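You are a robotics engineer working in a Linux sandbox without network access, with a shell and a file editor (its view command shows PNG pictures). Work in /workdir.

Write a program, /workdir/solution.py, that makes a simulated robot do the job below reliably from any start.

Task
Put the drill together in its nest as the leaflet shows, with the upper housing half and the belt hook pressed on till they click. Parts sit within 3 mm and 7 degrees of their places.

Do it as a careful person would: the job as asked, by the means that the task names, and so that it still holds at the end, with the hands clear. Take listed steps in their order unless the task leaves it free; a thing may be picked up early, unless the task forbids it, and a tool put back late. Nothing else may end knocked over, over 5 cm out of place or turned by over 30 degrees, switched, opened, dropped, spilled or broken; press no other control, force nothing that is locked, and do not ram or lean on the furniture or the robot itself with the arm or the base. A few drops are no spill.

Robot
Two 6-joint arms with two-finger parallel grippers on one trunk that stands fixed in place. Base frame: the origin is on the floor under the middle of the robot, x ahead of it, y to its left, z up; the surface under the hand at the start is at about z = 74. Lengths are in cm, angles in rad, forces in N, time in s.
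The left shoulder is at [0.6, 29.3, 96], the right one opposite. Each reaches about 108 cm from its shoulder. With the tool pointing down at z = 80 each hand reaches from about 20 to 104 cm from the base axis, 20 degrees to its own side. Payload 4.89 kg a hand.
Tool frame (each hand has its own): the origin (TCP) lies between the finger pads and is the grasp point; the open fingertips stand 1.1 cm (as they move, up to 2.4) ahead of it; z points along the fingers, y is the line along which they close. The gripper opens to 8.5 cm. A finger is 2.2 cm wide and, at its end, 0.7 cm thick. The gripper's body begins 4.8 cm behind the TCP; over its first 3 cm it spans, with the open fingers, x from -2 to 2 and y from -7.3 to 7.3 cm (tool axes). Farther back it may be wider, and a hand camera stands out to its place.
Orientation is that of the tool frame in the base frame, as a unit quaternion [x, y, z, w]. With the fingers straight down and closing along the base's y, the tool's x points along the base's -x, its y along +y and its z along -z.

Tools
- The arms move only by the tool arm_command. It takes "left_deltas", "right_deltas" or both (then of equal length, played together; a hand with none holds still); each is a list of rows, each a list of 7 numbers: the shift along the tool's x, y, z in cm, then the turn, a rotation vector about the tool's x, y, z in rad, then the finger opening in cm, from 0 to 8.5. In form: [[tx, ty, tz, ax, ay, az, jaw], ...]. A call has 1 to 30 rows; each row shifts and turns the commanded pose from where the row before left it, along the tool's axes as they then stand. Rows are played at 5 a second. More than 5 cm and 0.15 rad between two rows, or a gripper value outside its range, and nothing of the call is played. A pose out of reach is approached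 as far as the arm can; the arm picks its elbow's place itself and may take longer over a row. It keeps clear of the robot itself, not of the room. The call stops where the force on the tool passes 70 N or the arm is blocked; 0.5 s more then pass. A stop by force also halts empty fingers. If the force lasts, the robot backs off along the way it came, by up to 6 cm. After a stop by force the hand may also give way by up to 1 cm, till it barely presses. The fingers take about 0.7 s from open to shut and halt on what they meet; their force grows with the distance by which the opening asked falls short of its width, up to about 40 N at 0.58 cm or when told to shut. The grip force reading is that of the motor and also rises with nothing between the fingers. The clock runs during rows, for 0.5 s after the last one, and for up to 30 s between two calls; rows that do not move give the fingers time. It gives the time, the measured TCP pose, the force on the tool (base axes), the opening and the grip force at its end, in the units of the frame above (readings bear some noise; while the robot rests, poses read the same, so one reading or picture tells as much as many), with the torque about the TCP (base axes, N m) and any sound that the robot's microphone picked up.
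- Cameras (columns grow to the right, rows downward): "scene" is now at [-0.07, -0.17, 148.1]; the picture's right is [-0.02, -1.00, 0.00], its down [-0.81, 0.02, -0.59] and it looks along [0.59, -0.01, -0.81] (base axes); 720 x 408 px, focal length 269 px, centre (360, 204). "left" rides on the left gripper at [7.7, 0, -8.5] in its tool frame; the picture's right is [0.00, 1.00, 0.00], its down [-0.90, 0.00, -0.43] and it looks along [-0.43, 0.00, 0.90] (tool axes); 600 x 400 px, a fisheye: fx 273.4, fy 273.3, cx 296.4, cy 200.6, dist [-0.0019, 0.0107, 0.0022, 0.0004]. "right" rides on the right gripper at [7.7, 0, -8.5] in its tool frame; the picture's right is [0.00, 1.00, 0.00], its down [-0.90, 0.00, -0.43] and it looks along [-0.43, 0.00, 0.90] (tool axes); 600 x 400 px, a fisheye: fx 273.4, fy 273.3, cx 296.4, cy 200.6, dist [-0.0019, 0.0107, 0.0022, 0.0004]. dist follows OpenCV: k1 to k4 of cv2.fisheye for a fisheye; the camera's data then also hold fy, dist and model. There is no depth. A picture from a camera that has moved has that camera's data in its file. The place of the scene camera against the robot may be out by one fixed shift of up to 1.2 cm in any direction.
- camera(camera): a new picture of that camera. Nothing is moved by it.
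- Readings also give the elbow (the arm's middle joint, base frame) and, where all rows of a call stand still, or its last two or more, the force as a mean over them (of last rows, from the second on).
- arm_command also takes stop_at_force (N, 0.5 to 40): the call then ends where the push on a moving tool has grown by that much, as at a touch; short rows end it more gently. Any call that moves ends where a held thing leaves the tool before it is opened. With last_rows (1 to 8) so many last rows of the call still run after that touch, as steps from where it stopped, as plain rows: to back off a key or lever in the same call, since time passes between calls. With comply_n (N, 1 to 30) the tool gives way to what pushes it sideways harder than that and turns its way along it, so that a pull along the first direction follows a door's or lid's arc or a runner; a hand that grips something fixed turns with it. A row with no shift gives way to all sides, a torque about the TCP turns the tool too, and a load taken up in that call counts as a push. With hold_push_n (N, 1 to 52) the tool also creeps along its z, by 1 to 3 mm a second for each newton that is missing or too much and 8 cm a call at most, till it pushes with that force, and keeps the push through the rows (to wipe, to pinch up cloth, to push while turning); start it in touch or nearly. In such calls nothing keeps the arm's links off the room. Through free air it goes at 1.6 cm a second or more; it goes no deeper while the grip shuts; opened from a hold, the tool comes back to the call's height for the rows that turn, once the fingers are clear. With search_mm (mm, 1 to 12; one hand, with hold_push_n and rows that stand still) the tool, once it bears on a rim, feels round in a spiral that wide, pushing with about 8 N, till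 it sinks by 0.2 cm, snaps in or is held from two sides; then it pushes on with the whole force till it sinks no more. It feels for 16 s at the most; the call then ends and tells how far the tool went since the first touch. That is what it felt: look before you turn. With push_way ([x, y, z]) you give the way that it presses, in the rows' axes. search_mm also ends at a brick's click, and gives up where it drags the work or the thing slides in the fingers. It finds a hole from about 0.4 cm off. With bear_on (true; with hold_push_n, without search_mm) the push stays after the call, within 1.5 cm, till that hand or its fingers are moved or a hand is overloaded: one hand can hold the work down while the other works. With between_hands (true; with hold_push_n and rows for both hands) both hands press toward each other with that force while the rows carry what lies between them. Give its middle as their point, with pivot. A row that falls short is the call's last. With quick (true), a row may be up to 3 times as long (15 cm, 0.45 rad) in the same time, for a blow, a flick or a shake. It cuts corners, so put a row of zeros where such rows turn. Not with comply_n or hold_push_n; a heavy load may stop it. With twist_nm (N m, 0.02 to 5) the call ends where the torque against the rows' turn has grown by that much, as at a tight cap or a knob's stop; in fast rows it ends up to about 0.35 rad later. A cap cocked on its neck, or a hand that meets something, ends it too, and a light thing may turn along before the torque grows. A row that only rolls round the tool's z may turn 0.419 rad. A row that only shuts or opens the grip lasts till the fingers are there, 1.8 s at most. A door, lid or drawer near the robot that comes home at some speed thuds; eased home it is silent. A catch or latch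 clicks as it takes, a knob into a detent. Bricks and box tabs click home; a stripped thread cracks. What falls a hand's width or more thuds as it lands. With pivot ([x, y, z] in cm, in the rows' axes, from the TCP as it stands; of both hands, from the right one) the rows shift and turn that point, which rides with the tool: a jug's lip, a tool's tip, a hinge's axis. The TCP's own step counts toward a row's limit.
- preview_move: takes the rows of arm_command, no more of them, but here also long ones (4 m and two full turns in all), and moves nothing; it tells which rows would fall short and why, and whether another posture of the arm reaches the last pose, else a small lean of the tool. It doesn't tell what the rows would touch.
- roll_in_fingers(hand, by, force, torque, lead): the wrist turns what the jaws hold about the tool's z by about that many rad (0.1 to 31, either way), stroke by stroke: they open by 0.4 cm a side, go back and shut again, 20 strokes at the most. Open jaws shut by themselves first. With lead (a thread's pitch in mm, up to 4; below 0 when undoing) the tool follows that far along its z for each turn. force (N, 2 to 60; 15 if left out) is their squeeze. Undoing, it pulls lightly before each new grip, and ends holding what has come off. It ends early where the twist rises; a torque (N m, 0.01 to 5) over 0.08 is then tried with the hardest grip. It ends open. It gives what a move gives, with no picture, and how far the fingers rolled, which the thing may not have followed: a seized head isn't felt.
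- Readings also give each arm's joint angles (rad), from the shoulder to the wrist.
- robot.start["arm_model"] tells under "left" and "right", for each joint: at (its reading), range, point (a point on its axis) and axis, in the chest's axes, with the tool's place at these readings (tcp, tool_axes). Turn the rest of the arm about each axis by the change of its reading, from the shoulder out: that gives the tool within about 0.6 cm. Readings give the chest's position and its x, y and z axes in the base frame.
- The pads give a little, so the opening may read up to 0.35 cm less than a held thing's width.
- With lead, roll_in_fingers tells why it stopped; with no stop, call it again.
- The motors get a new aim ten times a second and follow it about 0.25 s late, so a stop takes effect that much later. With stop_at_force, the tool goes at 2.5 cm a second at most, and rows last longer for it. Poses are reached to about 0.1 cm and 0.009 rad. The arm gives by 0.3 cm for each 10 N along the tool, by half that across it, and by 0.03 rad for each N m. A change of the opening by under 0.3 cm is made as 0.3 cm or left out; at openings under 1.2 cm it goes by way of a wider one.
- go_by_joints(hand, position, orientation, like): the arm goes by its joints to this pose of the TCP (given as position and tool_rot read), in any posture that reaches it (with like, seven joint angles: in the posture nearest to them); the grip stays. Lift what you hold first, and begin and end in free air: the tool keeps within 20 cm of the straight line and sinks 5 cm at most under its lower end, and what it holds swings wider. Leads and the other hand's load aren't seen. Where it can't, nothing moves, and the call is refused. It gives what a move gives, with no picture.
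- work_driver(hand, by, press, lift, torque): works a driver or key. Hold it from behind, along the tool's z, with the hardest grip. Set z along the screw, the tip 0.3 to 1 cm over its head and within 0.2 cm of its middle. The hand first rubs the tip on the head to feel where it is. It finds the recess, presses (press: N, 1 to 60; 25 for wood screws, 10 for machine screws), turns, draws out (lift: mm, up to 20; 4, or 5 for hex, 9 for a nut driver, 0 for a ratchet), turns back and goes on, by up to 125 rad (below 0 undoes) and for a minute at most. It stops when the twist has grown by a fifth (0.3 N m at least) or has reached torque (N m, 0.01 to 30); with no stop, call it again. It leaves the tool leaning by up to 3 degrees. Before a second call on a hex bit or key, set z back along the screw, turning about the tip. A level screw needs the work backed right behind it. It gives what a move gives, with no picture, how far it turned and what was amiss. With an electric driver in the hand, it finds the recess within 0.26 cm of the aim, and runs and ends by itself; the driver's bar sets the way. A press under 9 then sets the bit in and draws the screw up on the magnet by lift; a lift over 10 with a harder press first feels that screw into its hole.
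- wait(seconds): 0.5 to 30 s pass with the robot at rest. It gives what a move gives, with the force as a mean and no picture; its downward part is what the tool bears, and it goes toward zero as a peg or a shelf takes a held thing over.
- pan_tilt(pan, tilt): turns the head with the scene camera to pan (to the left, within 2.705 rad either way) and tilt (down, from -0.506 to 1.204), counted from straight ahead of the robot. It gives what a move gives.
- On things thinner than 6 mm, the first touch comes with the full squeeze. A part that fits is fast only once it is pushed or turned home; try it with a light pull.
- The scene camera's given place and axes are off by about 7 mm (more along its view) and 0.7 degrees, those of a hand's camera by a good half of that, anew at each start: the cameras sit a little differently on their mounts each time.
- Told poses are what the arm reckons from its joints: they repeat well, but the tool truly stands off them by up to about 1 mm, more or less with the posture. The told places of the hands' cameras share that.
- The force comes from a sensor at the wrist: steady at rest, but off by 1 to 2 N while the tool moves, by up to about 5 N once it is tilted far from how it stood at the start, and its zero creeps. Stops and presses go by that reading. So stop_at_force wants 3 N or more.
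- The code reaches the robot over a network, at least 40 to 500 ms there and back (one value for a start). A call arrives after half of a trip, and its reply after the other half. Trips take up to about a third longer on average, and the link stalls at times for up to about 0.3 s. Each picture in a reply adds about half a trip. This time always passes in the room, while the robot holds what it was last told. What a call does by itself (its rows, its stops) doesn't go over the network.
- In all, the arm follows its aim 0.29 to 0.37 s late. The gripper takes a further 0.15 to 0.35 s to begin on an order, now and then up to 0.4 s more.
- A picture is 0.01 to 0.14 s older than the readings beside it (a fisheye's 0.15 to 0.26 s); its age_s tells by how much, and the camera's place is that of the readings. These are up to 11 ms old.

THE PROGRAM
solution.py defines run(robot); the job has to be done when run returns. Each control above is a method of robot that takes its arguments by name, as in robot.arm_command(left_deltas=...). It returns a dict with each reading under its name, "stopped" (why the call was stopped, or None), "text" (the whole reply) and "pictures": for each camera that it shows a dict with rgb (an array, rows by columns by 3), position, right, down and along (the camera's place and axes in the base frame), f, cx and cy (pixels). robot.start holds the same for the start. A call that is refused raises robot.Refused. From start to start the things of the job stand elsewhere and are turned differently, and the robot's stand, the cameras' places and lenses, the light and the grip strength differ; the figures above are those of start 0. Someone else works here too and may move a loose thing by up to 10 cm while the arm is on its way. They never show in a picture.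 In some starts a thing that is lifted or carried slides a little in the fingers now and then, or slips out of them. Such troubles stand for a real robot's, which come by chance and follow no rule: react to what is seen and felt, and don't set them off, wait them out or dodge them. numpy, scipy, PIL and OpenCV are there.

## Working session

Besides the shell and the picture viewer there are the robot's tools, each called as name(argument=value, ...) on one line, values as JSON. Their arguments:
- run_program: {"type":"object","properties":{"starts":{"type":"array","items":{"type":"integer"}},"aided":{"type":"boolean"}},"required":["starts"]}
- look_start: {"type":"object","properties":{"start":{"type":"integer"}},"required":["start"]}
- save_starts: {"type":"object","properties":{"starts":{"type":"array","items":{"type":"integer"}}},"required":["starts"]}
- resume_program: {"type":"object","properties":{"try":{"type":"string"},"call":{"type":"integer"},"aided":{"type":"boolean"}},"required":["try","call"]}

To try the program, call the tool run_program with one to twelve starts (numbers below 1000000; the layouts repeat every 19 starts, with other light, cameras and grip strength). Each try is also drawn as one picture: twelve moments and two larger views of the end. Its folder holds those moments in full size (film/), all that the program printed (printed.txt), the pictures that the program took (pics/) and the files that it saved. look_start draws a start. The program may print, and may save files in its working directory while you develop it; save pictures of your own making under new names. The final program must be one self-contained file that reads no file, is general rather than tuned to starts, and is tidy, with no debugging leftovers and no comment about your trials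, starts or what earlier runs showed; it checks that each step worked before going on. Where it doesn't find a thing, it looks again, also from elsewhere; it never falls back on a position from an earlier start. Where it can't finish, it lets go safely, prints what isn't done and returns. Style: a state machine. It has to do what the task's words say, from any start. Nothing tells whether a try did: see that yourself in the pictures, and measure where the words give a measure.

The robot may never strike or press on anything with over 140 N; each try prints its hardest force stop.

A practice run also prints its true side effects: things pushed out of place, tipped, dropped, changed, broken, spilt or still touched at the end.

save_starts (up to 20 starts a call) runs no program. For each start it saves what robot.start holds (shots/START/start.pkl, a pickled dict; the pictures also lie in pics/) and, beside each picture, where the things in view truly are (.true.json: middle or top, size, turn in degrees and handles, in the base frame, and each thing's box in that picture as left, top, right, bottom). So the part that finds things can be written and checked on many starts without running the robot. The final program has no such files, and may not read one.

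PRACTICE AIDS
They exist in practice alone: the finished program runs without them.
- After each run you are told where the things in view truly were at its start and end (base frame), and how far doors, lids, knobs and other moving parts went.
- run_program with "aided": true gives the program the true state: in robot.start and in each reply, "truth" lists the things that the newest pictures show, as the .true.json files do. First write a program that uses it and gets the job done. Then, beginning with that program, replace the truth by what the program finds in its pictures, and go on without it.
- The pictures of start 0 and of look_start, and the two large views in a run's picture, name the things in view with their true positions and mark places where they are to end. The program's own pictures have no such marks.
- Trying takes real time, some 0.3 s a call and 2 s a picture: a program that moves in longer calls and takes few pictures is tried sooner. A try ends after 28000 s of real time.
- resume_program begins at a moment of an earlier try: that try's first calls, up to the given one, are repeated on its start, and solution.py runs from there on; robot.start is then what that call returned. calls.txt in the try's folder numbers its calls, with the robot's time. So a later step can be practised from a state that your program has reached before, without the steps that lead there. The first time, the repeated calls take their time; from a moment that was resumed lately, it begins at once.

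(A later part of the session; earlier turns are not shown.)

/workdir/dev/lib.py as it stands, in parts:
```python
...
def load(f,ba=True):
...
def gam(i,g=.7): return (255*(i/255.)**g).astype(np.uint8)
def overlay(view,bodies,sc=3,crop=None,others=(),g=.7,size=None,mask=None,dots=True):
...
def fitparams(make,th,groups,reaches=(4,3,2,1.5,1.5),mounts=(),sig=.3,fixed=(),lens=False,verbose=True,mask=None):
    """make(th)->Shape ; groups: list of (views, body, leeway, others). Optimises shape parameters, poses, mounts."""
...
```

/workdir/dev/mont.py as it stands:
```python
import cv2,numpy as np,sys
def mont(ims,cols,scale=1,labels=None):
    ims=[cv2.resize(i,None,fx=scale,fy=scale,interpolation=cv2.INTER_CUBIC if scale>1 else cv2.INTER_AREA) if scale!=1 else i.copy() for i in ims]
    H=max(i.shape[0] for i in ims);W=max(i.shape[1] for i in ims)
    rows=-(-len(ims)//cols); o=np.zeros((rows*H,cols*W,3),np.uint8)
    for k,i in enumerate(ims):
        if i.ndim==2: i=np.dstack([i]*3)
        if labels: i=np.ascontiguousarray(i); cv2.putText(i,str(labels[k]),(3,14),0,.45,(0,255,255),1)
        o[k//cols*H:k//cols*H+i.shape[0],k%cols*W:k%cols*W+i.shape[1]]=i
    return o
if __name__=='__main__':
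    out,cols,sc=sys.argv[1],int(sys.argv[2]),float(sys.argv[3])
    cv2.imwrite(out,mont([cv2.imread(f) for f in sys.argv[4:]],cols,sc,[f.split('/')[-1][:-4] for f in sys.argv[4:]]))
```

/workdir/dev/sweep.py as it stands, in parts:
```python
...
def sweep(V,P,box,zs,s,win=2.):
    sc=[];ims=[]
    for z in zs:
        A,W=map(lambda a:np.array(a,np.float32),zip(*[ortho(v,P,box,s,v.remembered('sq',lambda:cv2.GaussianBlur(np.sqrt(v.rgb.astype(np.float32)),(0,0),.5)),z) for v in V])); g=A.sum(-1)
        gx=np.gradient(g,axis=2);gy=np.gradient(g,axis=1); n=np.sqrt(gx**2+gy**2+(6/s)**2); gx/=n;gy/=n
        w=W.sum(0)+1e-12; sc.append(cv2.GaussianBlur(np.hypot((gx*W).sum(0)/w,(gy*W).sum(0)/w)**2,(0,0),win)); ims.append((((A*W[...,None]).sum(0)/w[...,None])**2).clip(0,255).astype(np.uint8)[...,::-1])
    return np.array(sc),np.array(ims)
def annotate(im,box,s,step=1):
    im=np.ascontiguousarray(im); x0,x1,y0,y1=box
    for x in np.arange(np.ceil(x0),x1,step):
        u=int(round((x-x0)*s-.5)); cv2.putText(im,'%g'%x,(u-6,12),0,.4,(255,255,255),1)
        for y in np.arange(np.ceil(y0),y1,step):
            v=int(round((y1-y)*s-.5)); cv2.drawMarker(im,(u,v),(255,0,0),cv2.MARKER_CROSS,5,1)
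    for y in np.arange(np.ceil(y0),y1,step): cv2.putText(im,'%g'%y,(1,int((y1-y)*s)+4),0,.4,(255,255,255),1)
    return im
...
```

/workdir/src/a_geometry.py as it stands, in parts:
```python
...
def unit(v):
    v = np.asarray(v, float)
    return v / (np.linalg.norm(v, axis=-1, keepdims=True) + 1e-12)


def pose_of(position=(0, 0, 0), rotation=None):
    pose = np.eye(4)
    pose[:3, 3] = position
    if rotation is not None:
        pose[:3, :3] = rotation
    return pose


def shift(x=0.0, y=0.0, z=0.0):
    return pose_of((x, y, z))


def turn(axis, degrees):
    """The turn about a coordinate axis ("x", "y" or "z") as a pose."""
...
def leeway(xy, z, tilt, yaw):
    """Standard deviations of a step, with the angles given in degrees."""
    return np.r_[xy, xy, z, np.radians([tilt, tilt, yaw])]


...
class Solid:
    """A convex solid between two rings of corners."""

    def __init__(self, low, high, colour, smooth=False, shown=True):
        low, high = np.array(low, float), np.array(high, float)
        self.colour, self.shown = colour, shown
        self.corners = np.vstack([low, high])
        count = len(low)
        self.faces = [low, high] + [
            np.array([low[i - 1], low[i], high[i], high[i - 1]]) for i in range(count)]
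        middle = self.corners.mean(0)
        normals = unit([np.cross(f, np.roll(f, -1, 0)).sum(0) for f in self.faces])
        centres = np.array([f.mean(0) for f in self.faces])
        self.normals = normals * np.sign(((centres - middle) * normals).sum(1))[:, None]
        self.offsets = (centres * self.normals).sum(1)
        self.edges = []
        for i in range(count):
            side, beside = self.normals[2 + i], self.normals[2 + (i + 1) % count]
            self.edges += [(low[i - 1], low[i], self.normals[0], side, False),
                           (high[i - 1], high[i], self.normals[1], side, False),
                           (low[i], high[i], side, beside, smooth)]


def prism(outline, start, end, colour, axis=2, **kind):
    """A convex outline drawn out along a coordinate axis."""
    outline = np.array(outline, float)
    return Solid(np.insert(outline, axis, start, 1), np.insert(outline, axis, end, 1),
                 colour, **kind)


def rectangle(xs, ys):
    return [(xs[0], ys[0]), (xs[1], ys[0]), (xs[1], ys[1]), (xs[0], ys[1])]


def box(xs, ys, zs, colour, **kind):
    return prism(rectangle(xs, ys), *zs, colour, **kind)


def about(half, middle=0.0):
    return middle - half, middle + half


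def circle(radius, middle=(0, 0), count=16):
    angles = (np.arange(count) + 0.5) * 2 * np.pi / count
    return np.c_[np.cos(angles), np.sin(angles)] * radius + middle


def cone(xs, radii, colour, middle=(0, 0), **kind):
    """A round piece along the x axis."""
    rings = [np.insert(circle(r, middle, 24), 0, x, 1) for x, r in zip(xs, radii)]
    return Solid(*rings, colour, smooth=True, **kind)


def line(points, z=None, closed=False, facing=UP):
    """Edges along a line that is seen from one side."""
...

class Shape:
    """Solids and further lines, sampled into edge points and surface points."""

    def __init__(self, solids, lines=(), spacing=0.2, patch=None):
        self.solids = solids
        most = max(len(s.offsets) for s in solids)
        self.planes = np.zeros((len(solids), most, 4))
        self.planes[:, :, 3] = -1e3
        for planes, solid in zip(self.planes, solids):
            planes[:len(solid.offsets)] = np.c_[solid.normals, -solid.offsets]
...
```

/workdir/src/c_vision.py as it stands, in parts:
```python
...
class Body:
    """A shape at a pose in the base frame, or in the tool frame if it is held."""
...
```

View /workdir/v/a.png

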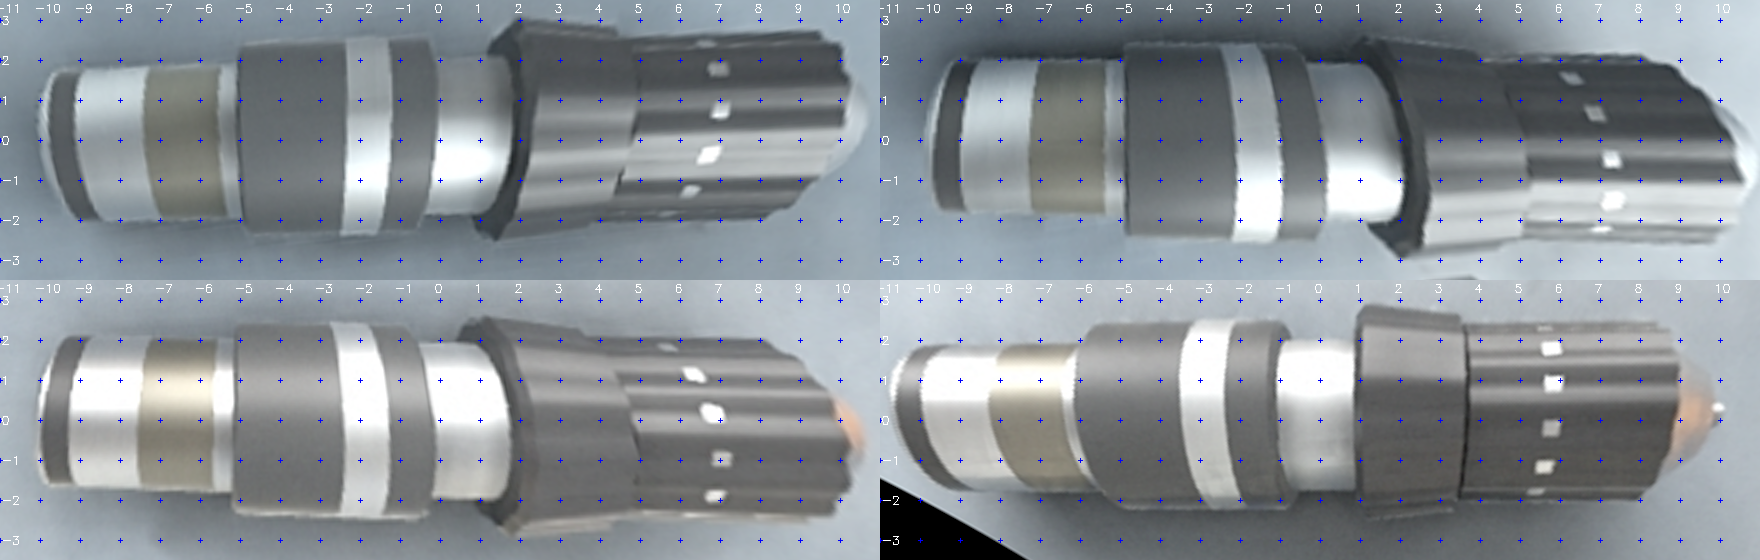

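```bash
cd /workdir; cat > dev/m_drive.py <<'E'
from lib import *
def make(t):
    return Shape([cone((-9.7,t['a']),(t['r0'],t['r1']),'metal'),cone((t['a'],t['b']),(t['r1'],)*2,'black'),cone((t['b'],t['c']),(t['r1'],)*2,'metal'),cone((t['c'],t['d']),(t['r1'],)*2,'olive'),
     cone((t['d'],t['e']),(t['r1'],)*2,'metal'),cone((t['e'],t['f']),(t['r2'],)*2,'black'),cone((t['f'],t['g']),(t['r2'],)*2,'metal'),cone((t['g'],t['h']),(t['r2'],)*2,'black'),
     cone((t['h'],t['i']),(t['r3'],)*2,'metal'),cone((t['i'],t['j']),(t['r4'],t['r5']),'black'),cone((t['j'],t['k']),(t['r6'],t['r7']),'black'),cone((t['k'],t['l']),(t['r8'],t['r9']),'metal')],spacing=.2,patch=2)
th=dict(a=-9.6,b=-9.0,c=-7.3,d=-5.5,e=-5,f=-2.4,g=-1.4,h=-.35,i=1.4,j=3.9,k=8.7,l=9.5,r0=1.6,r1=1.8,r2=2.25,r3=1.85,r4=2.5,r5=2.3,r6=2.15,r7=2.05,r8=1.3,r9=.7)
G=[];M=[];ims=[]
for f in ('007_start6','007_start12'):
    V=[v for v in load(f) if v.tag=='drive unit']; t=V[0].truth['drive unit']
    G.append((V,Body(None,pose_of(t['centre'])@turn('z',t['yaw'])),leeway(.15,.1,2,1),[])); M.append(V[0].mount)
th=fitparams(make,th,G,reaches=(6,5,4,3,2,2,1.5))
th=fitparams(make,th,G,reaches=(3,2,2,1.5),mounts=M)
for g in G:
    for i in (0,3,9,12): ims.append(overlay(g[0][i],[g[1]],crop=(g[1].position,11),size=480))
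cv2.imwrite('v/a.png',mont(ims,4))
E
python dev/m_drive.py
```

```text
res 0.34 n 17400 lens 
a=-9.68, b=-9.68, c=-7.48, d=-5.76, e=-5.25, f=-2.89, g=-1.93, h=-0.86, i=1.02, j=3.33, k=8.18, l=8.89, r0=1.73?, r1=1.80, r2=2.25, r3=1.79, r4=2.53, r5=2.11, r6=2.10, r7=2.08, r8=1.51?, r9=1.07
 pose [ 73.391 -66.085  76.446] [   0.321   -2.876 -141.738]
 pose [ 47.355 -13.739  76.459] [ 0.109 -2.886 87.584]
res 0.32 n 17299 lens 
a=-9.69, b=-9.69, c=-7.49, d=-5.77, e=-5.26, f=-2.91, g=-1.95, h=-0.87, i=1.01, j=3.32, k=8.19, l=8.88, r0=1.75?, r1=1.80, r2=2.25, r3=1.79, r4=2.53, r5=2.11, r6=2.09, r7=2.08, r8=1.52?, r9=1.07
 pose [ 73.381 -66.093  76.453] [   0.776   -2.909 -141.789]
 pose [ 47.353 -13.73   76.486] [ 0.117 -2.918 87.638]
 mount [ 0.069 -0.184  0.274] [-0.159  0.056  0.154]
 mount [-0.237  0.299  1.134] [-0.087 -0.156  0.059]
```

View /workdir/v/a.png

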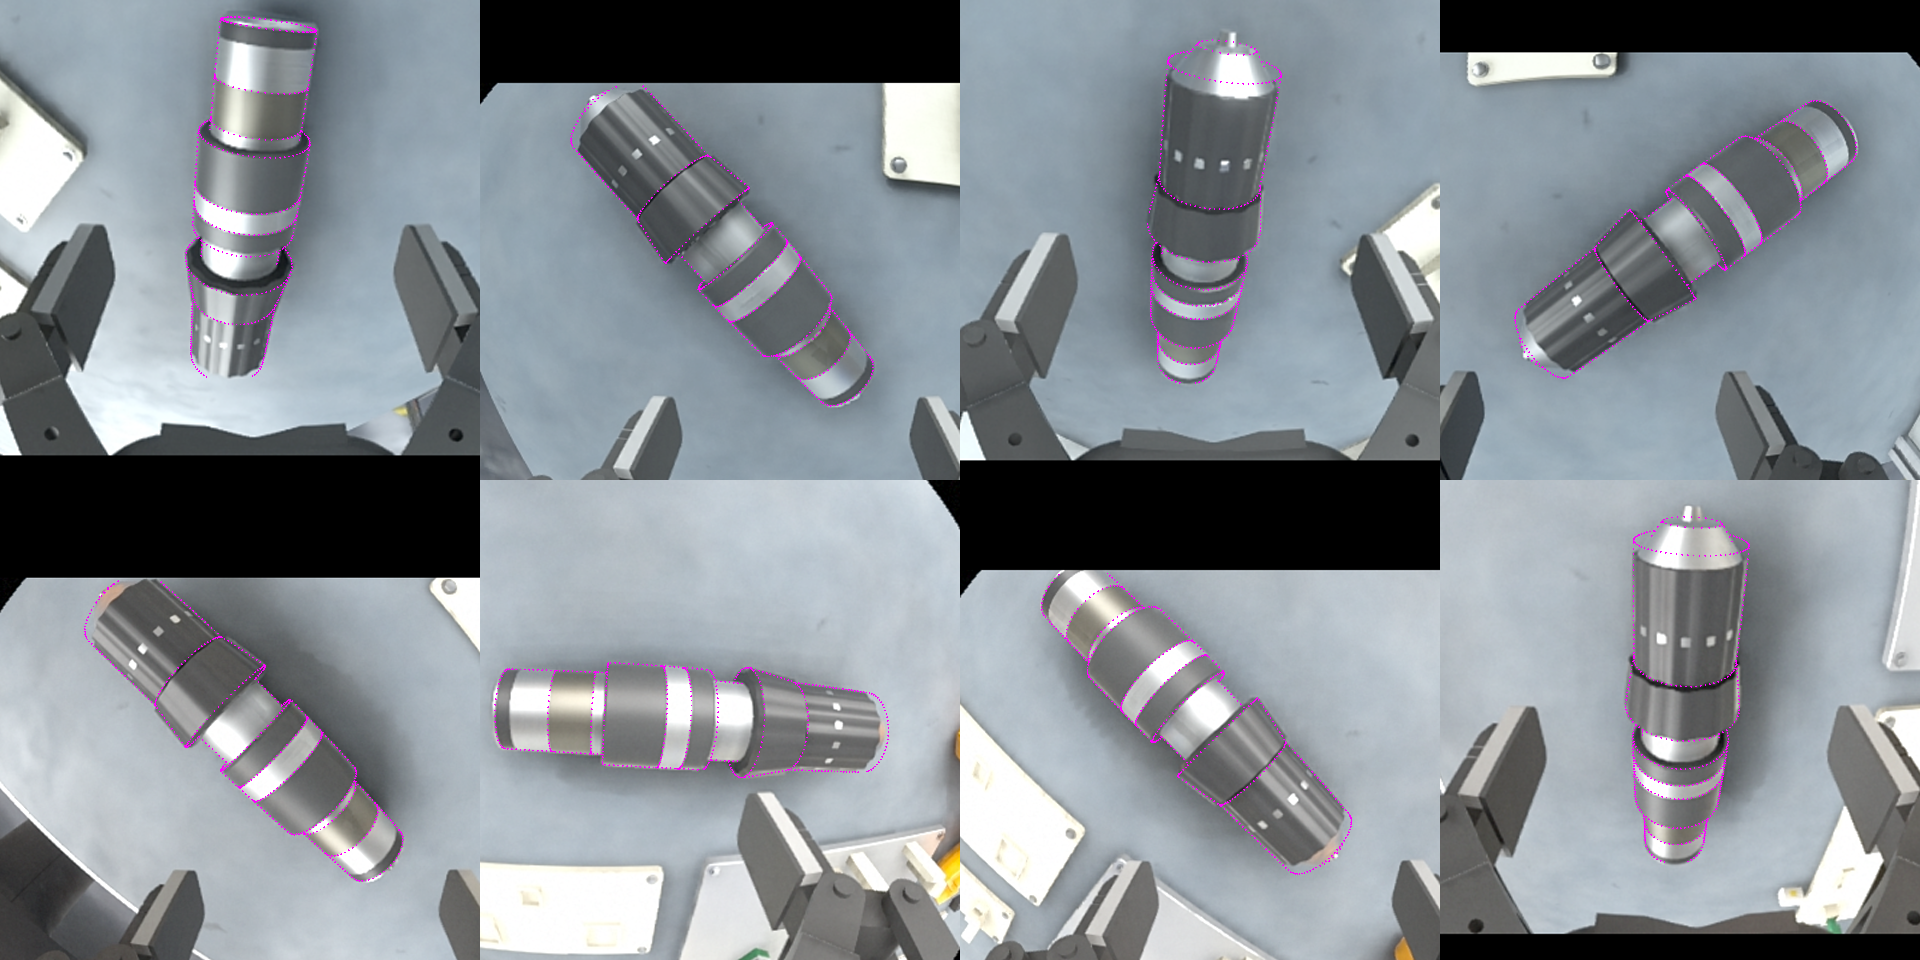

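```bash
cd /workdir; sed -i 's/^th=dict(a=.*/th=dict(a=-9.6,b=-9.15,c=-7.49,d=-5.77,e=-5.26,f=-2.9,g=-1.95,h=-.87,i=1.0,j=3.32,k=7.55,l=8.8,r0=1.6,r1=1.8,r2=2.25,r3=1.8,r4=2.53,r5=2.15,r6=2.1,r7=2.0,r8=1.7,r9=.7)/; s/reaches=(6,5,4,3,2,2,1.5))/reaches=(3,3,2,2,1.5),sig=.15)/; s/turn(.z.,t\[.yaw.\])),leeway/turn("z",t["yaw"])@turn("y",-2.9)),leeway/' dev/m_drive.py; python dev/m_drive.py; cp v/a.png v/b.png
cat > dev/t1.py <<'E'
from lib import *
from sweep import *
V=load('006_start0'); vs=V[21:53]
P=pose_of((59.56,12.94,78))@turn('z',-90); bx=(-7,7,-11,11)
ims=[]
for z in (0,-.35):
    sc,im=sweep(vs,P,bx,[z],55); ims.append(annotate(gam(im[0],.6),bx,55))
cv2.imwrite('v/a.png',mont(ims,2,1))
E
python dev/t1.py
```

```text
res 0.48 n 17283 lens 
a=-9.53, b=-9.52, c=-7.34, d=-5.62, e=-5.33, f=-2.75, g=-1.79, h=-0.88, i=0.96, j=3.32, k=7.73, l=8.92, r0=1.62?, r1=1.80, r2=2.24, r3=1.78, r4=2.52, r5=2.27, r6=2.09, r7=2.09, r8=1.64?, r9=0.55?
 pose [ 73.516 -65.985  76.423] [   1.656   -3.02  -141.735]
 pose [ 47.353 -13.876  76.463] [ 0.475 -2.935 87.566]
res 0.32 n 17125 lens 
a=-9.56, b=-9.56, c=-7.37, d=-5.65, e=-5.36, f=-2.78, g=-1.82, h=-0.91, i=0.97, j=3.29, k=7.78, l=8.95, r0=1.46?, r1=1.80, r2=2.26, r3=1.79, r4=2.48, r5=2.28, r6=2.10, r7=2.07, r8=1.55?, r9=0.48?
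 pose [ 73.477 -66.015  76.432] [   2.602   -2.856 -141.773]
 pose [ 47.35  -13.856  76.489] [ 0.747 -2.804 87.626]
 mount [ 0.066 -0.179  0.279] [-0.126  0.059  0.15 ]
 mount [-0.243  0.32   1.113] [-0.045 -0.136  0.056]
```

View /workdir/v/a.png

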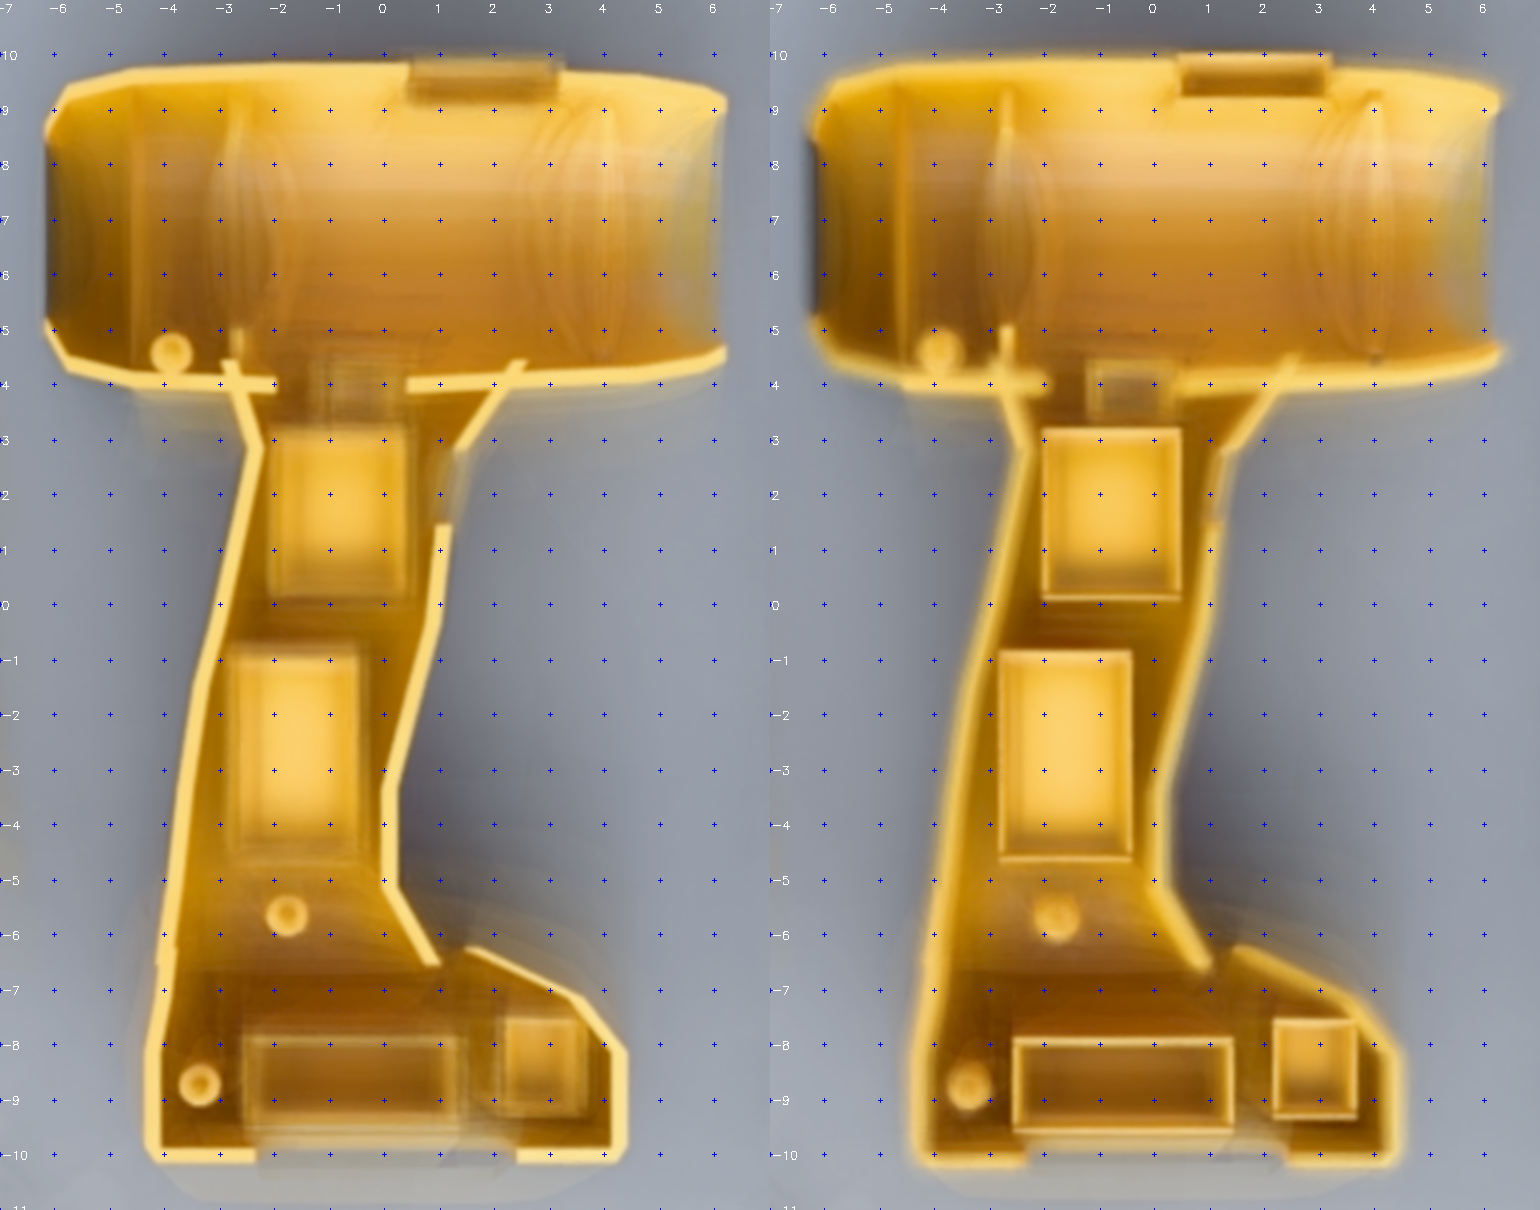

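```bash
cd /workdir; sed -i 's/^th=dict(a=-9.6,b=-9.15,c=-7.49,d=-5.77,e=-5.26,f=-2.9,g=-1.95,h=-.87,i=1.0,j=3.32,k=7.55,l=8.8/th=dict(a=-9.56,b=-8.95,c=-7.37,d=-5.65,e=-5.3,f=-2.78,g=-1.82,h=-.85,i=1.0,j=3.32,k=7.8,l=8.95/' dev/m_drive.py; python dev/m_drive.py
cat > dev/t1.py <<'E'
from lib import *
from sweep import *
V=load('006_start0'); vs=V[11:21]
P=pose_of((57.76,33.44,74))@turn('z',-169)
ims=[overlay(v,[],crop=(P[:3,3]+[0,0,2],12),size=620) for v in [vs[i] for i in (0,2,3,5,7,8)]]
cv2.imwrite('v/a.png',mont(ims,3,1))
E
python dev/t1.py
```

```text
res 0.34 n 17151 lens 
a=-9.54, b=-8.92, c=-7.35, d=-5.62, e=-5.37, f=-2.76, g=-1.80, h=-0.89, i=0.97, j=3.31, k=7.80, l=8.96, r0=1.58?, r1=1.79, r2=2.25, r3=1.79, r4=2.51, r5=2.27, r6=2.11, r7=2.07, r8=1.62?, r9=0.55?
 pose [ 73.497 -66.001  76.437] [   2.246   -2.83  -141.74 ]
 pose [ 47.351 -13.875  76.441] [ 0.594 -2.752 87.589]
res 0.32 n 17087 lens 
a=-9.58, b=-8.96, c=-7.39, d=-5.66, e=-5.40, f=-2.80, g=-1.84, h=-0.93, i=0.94, j=3.27, k=7.77, l=8.93, r0=1.39?, r1=1.80, r2=2.26, r3=1.79, r4=2.42, r5=2.29, r6=2.10, r7=2.07, r8=1.55?, r9=0.49?
 pose [ 73.466 -66.024  76.445] [   3.576   -2.786 -141.786]
 pose [ 47.351 -13.841  76.468] [ 1.134 -2.745 87.642]
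 mount [ 0.074 -0.181  0.267] [-0.153  0.036  0.143]
 mount [-0.245  0.311  1.131] [-0.046 -0.13   0.052]
```

View /workdir/v/a.png

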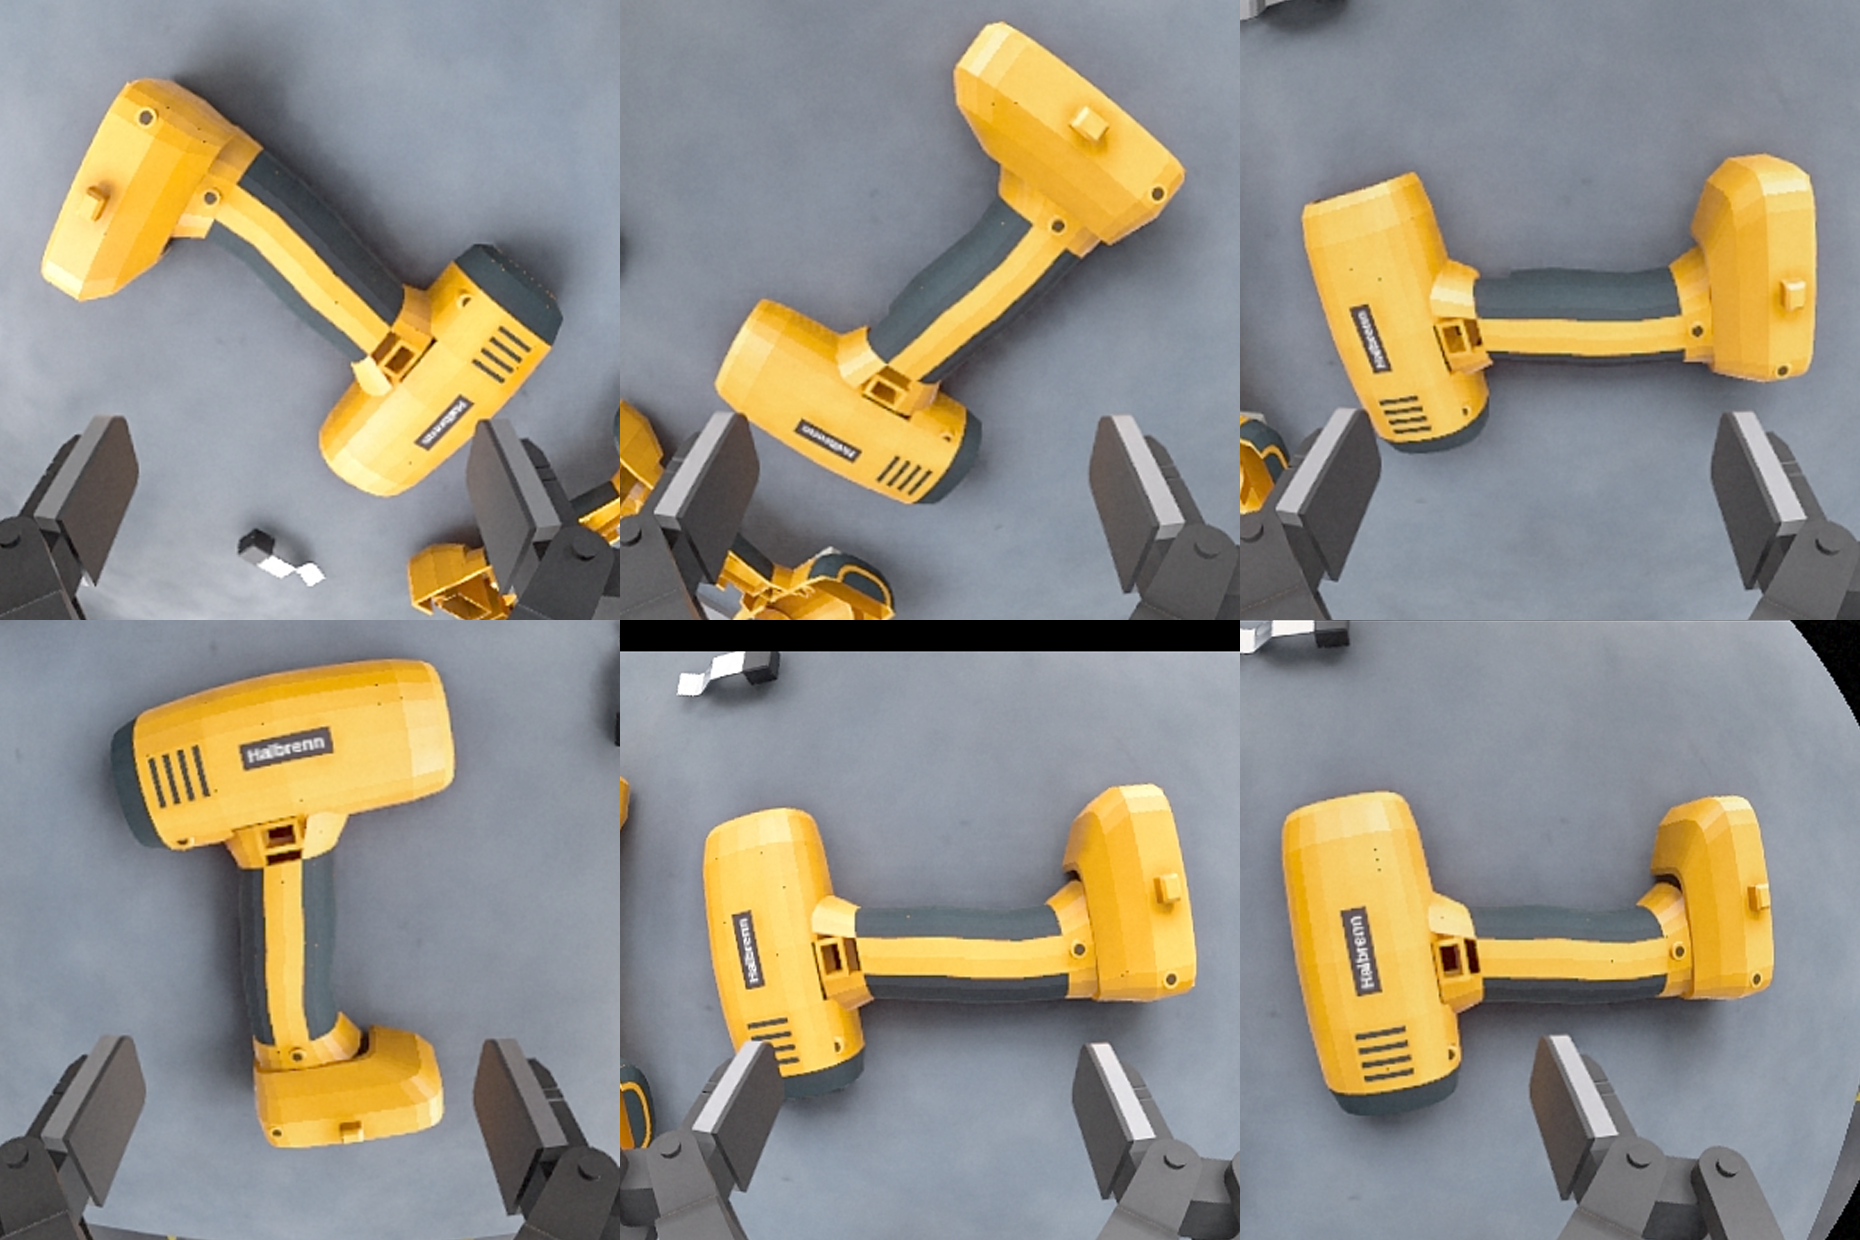

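```bash
cd /workdir; python - <<'E'
import re
s=open('src/a_geometry.py').read()
s=s.replace("def __init__(self, low, high, colour, smooth=False, shown=True):","def __init__(self, low, high, colour, smooth=False, shown=True, rings=(True, True)):")
s=s.replace("""            self.edges += [(low[i - 1], low[i], self.normals[0], side, False),
                           (high[i - 1], high[i], self.normals[1], side, False),
                           (low[i], high[i], side, beside, smooth)]
""","""            self.edges.append((low[i], high[i], side, beside, smooth))
            self.edges += [(ring[i - 1], ring[i], self.normals[end], side, False)
                           for end, ring in enumerate((low, high)) if rings[end]]
""")
s=s.replace('''class Shape:
''','''def strip(points, width, z):
    """The two edges of a wall's top, from its middle line."""
    points = np.array(points, float)
    normals = unit(np.diff(points, axis=0))[:, ::-1] * [1, -1]
    before, after = np.vstack([normals[:1], normals]), np.vstack([normals, normals[-1:]])
    mitres = (before + after) / (1 + (before * after).sum(1, keepdims=True))
    return line(points + mitres * width / 2, z) + line(points - mitres * width / 2, z)


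def frame(xs, ys, width, z):
    """The edges of the top of a rectangular wall, from its inside."""
    outer = rectangle(np.add(xs, (-width, width)), np.add(ys, (-width, width)))
    return line(rectangle(xs, ys), z, True) + line(outer, z, True)


def loft(axis, stations, power, colours, seams=(), **kind):
    """A shell over the plane z = 0, through arches given as (place along the axis,
    from, to, height). Only the arches named in seams show as edges."""
    angles = np.linspace(0, np.pi, 11)
    across = np.sign(np.cos(angles)) * abs(np.cos(angles)) ** (2 / power)
    rise = abs(np.sin(angles)) ** (2 / power)
    arches = [np.insert(np.c_[(a + b + (b - a) * across) / 2, height * rise], axis, place, 1)
              for place, a, b, height in stations]
    return [Solid(arches[i], arches[i + 1], colour, smooth=True,
                  rings=(i in seams, i + 1 in seams and i + 2 == len(arches)), **kind)
            for i, colour in enumerate(colours)]


class Shape:
''')
open('src/a_geometry.py','w').write(s)
E
cat > dev/m_house.py <<'E'
from lib import *
V=load('006_start0')
def table(name,rows,th):
    for i,r in enumerate(rows):
        for j,v in enumerate(r): th[f'{name}{i}_{j}']=v
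    return lambda t:[[t[f'{name}{i}_{j}'] for j in range(len(r))] for i,r in enumerate(rows)]
def pr(rows): print('['+', '.join('('+', '.join('%g'%round(v,2) for v in r)+')' for r in rows)+']')
if __name__=='__main__':
  RIMS=[[(-6.1,8.55),(-5.72,9.33),(-4.6,9.62),(-2,9.73),(0.4,9.72)],[(3.2,9.62),(4.5,9.56),(5.7,9.33),(6.15,9.1)],[(6.15,4.58),(5.7,4.38),(4.5,4.2),(0.45,4.0)],[(-2,4.0),(-4.5,4.15),(-5.72,4.4),(-6.1,5.1)],
 [(-2.68,3.85),(-2.35,2.85),(-3.32,-1.4),(-3.63,-3.3),(-3.95,-6.4),(-4.22,-8.1),(-4.22,-9.97),(-2.35,-9.97)],[(2.1,3.9),(1.35,2.85)],[(1.07,1.45),(0.87,-0.4),(0.1,-3.3),(0.1,-5.1),(0.87,-6.5)],[(3.55,-7.15),(4.27,-8.1),(4.27,-9.97),(2.4,-9.97)]]
  th=dict(w=.27,pw=.13); R=[table(f'r{k}_',r,th) for k,r in enumerate(RIMS)]
  PK=table('p',[(-1.95,.35,.2,3.1,-.35),(-2.7,-.52,-4.55,-.95,-.35),(-2.42,1.33,-9.45,-7.97,-.35),(2.27,3.57,-9.2,-7.6,-.35),(.58,3.08,9.3,9.92,-.35),(-1.05,.25,3.5,4.35,-.7)],th)
  PN=table('n',[(-3.87,4.58,.35),(-1.78,-5.65,.35),(-3.38,-8.72,.35)],th)
  def make(t):
    L=sum([strip(r(t),t['w'],0) for r in R],[])+sum([frame(p[:2],p[2:4],t['pw'],p[4]) for p in PK(t)],[])+sum([line(circle(n[2],n[:2],8),0,True) for n in PN(t)],[])
    return Shape([box((-1,1),(-1,1),(-3,-2),'orange',shown=False)],L,spacing=.2,patch=3)
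  b=Body(None,pose_of((59.56,12.94,78))@turn('z',-90))
  vs=[v for v in V[21:53]]
  th=fitparams(make,th,[(vs,b,leeway(.001,.1,.5,.001),[])],reaches=(2,2,1.5,1.5,1.2),sig=.03,verbose=False)
  th=fitparams(make,th,[(vs,b,leeway(.001,.1,.5,.001),[])],reaches=(1.5,1.5,1.2),sig=.03,verbose=False)
  print(b.pose,th['w'],th['pw'])
  for r in R+[PK,PN]: pr(r(th))
  cv2.imwrite('v/a.png',mont([overlay(vs[i],[b],crop=(b.position,11),size=900) for i in (3,20)],2))
E
python dev/m_house.py
```

```text
[[ 0.     1.    -0.001 59.559]
 [-1.    -0.    -0.002 12.94 ]
 [-0.002  0.001  1.    77.99 ]
 [ 0.     0.     0.     1.   ]] 0.2880957344577322 0.14941240454902951
[(-6.11, 8.56), (-5.71, 9.32), (-4.6, 9.6), (-2, 9.71), (0.4, 9.72)]
[(3.2, 9.58), (4.5, 9.52), (5.7, 9.33), (6.15, 9.11)]
[(6.15, 4.57), (5.7, 4.37), (4.5, 4.2), (0.45, 4)]
[(-2, 3.99), (-4.51, 4.08), (-5.72, 4.38), (-6.12, 5.09)]
[(-2.67, 3.85), (-2.33, 2.84), (-3.3, -1.41), (-3.63, -3.3), (-3.96, -6.4), (-4.21, -8.11), (-4.23, -10), (-2.35, -10.02)]
[(2.1, 3.9), (1.36, 2.84)]
[(1.08, 1.45), (0.86, -0.39), (0.08, -3.3), (0.08, -5.12), (0.86, -6.51)]
[(3.54, -7.16), (4.27, -8.12), (4.28, -10), (2.4, -10.01)]
[(-1.92, 0.34, 0.21, 3.07, -0.39), (-2.71, -0.56, -4.55, -0.97, -0.37), (-2.45, 1.3, -9.5, -8.01, -0.38), (2.29, 3.54, -9.23, -7.67, -0.37), (0.6, 3.09, 9.38, 9.89, -0.35), (-1.05, 0.28, 3.53, 4.33, -0.62)]
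[(-3.87, 4.58, 0.39), (-1.78, -5.65, 0.39), (-3.36, -8.74, 0.39)]
```

View /workdir/v/a.png

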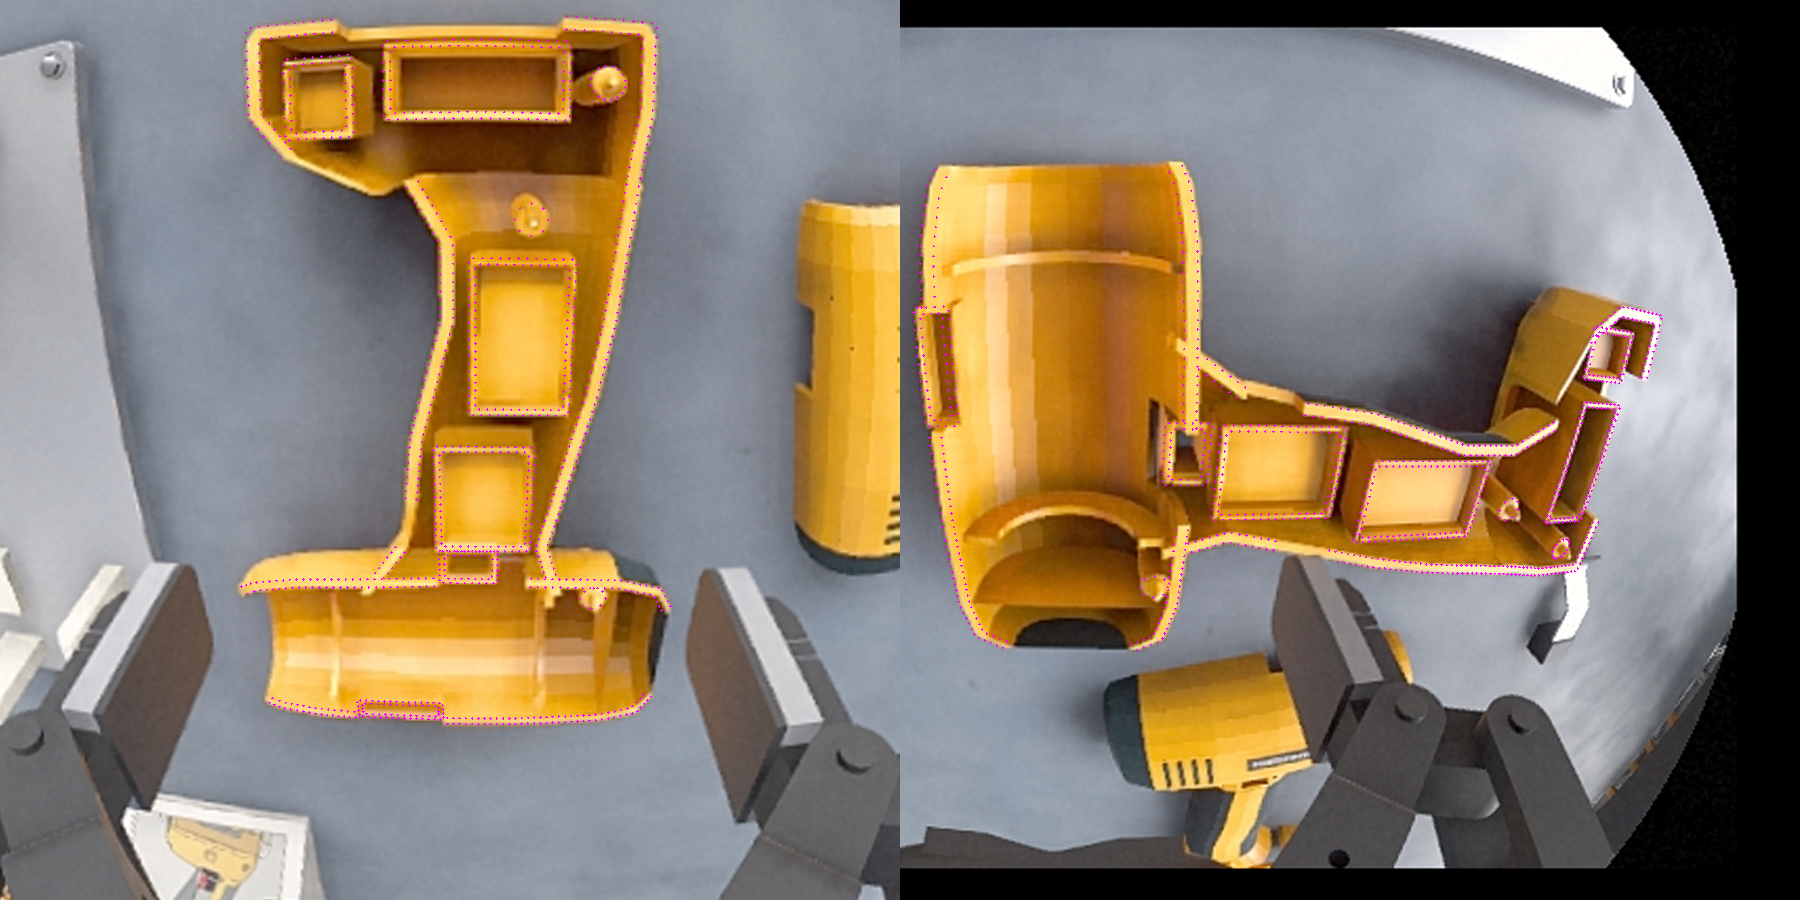

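```bash
cd /workdir; cat > dev/m_upper.py <<'E'
from m_house import *
th=dict(pb=2.2,ph=2.4,pf=3.5)
B=table('b',[(-6.2,5.15,8.6,1.75),(-5.8,4.27,9.45,2.65),(-4.58,3.95,9.74,2.95),(-2,3.86,9.85,3.1),(2,3.9,9.8,3.05),(4.5,4.06,9.66,2.9),(5.7,4.24,9.46,2.7),(6.2,4.46,9.22,2.45)],th)
H=table('h',[(4.2,-2.9,2.45,2.5),(2.85,-2.47,1.5,2.05),(-.4,-3.2,1.0,2.05),(-3.3,-3.77,.22,2.0),(-5.1,-3.96,.22,2.05),(-6.5,-4.1,1.0,2.6)],th)
F=table('f',[(-6.2,-4.05,1.7,2.9),(-7.05,-4.2,3.6,3.6),(-8.1,-4.35,4.41,4.0),(-9.9,-4.37,4.42,4.0),(-10.14,-4.15,4.2,3.85)],th)
S=table('s',[(2.85,-1.15,.25,2.0),(-.4,-1.8,-.4,2.0),(-3.3,-2.45,-1.05,1.95),(-5.1,-2.55,-1.15,2.0)],th)
D=table('d',[(-.8,2.2,6.5,7.35,3.12),(-3.9,.55,5.95,7.8,3.0),(-.35,.55,-9.35,-8.45,4.65),(-.85,.25,3.55,4.25,2.4)],th)
N=table('n',[(-1.78,-5.65,2.3,.22),(-3.36,-8.74,3.7,.22)],th)
def make(t):
    d=D(t)
    so=loft(0,B(t),t['pb'],['dark']*2+['orange']*5,(2,7))+loft(1,H(t),t['ph'],['orange','dark','dark','dark','orange'],(1,4))+loft(1,F(t),t['pf'],['orange']*4,(4,))
    so.append(box(d[2][:2],d[2][2:4],(3.9,d[2][4]),'orange'))
    s=S(t); L=line([(r[1],r[0],r[3]) for r in s])+line([(r[2],r[0],r[3]) for r in s])
    L+=line(rectangle(d[0][:2],d[0][2:4]),d[0][4],True)+line(rectangle(d[3][:2],d[3][2:4]),d[3][4],True)
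    for k in range(4): L+=strip([(d[1][0]+k*d[1][1],d[1][2]),(d[1][0]+k*d[1][1],d[1][3])],.22,d[1][4])
    for n in N(t): L+=line(circle(n[3],n[:2],6),n[2],True)
    return Shape(so,L,spacing=.2,patch=5)
b=Body(None,pose_of((57.76,33.44,74))@turn('z',-169)@shift(0,.1,0))
vs=V[11:21]; G=[(vs,b,leeway(.2,.001,.01,1),[])]
fixed=[k for k in th if k[0] in 'bhf' and k[-1] in '012' and '_' in k]+[k for k in th if k[0]=='s' and k[-1]=='0']
th=fitparams(make,th,G,reaches=(5,4,3,2,2),sig=.1,fixed=fixed,verbose=False)
th=fitparams(make,th,G,reaches=(3,2,2,1.5),sig=.1,fixed=fixed)
for r in (B,H,F,S,D,N): pr(r(th))
ims=[overlay(vs[i],[b],crop=(b.position+[0,0,2],11),size=800) for i in (0,2,5,8)]
cv2.imwrite('v/a.png',mont(ims,2))
E
python dev/m_upper.py | grep -v '^pb='
cat > dev/m_hook.py <<'E'
from lib import *
V0=load('006_start0')
def hook(t):
    P=[(t['c1'],t['z0']),(t['a'],t['z0']),(t['b'],t['zb']),(t['c'],t['zb']),(t['d'],t['zd'])]
    S=[box(about(t['x']),(t['c0'],t['c1']),(-.7,t['top']),'black')]
    S+=[prism([a,b,(b[0],b[1]-.1),(a[0],a[1]-.1)],-t['w'],t['w'],'metal',axis=0) for a,b in zip(P,P[1:])]
    return Shape(S,spacing=.1)
vs=V0[:11]; t=vs[0].truth['belt hook']
b=Body(None,pose_of(np.add(t['centre'],(.15,-.05,0)))@turn('z',t['yaw']))
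fitparams(hook,dict(x=.84,c0=-2.75,c1=-1.25,top=.62,z0=.55,a=.65,b=1.65,zb=-.1,c=1.9,d=2.85,zd=.4,w=.7),[(vs,b,leeway(.05,.001,.01,1),[])],reaches=(4,3,3,2,2,2,1.5),sig=.15)
cv2.imwrite('v/b.png',mont([overlay(vs[i],[b],crop=(b.position,3.6),size=400) for i in (0,2,3,5,8,10)],3))
E
python dev/m_hook.py
```

```text
res 0.27 n 6378 lens 
 pose [57.737 33.346 74.   ] [   0.       0.001 -169.277]
[(-6.2, 5.15, 8.6, 1.79), (-5.8, 4.27, 9.45, 2.56), (-4.58, 3.95, 9.74, 3.1), (-2, 3.86, 9.85, 3.29), (2, 3.9, 9.8, 3.19), (4.5, 4.06, 9.66, 2.96), (5.7, 4.24, 9.46, 2.74), (6.2, 4.46, 9.22, 2.42)]
[(4.2, -2.9, 2.45, 2.53), (2.85, -2.47, 1.5, 2.16), (-0.4, -3.2, 1, 2.12), (-3.3, -3.77, 0.22, 2.05), (-5.1, -3.96, 0.22, 2.21), (-6.5, -4.1, 1, 2.64)]
[(-6.2, -4.05, 1.7, 2.91), (-7.05, -4.2, 3.6, 3.6), (-8.1, -4.35, 4.41, 4), (-9.9, -4.37, 4.42, 4.01), (-10.14, -4.15, 4.2, 3.8)]
[(2.85, -1.2, 0.21, 2.11), (-0.4, -1.88, -0.35, 2.31), (-3.3, -2.5, -1.04, 2.14), (-5.1, -2.61, -1.11, 2.09)]
[(-0.88, 2.11, 6.53, 7.41, 3.28), (-3.95, 0.54, 5.95, 7.8, 3.21), (-0.32, 0.56, -9.31, -8.51, 4.53), (-0.96, 0.2, 3.57, 4.26, 2.35)]
[(-1.76, -5.65, 2.42, 0.24), (-3.36, -8.76, 3.89, 0.25)]
res 0.29 n 3782 lens 
x=0.84, c0=-2.81?, c1=-1.33?, top=0.59, z0=0.56, a=0.52?, b=1.72?, zb=-0.56, c=2.12?, d=2.92?, zd=0.08, w=0.71
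 pose [44.001 22.538 74.7  ] [  -0.     -0.   -178.43]
```

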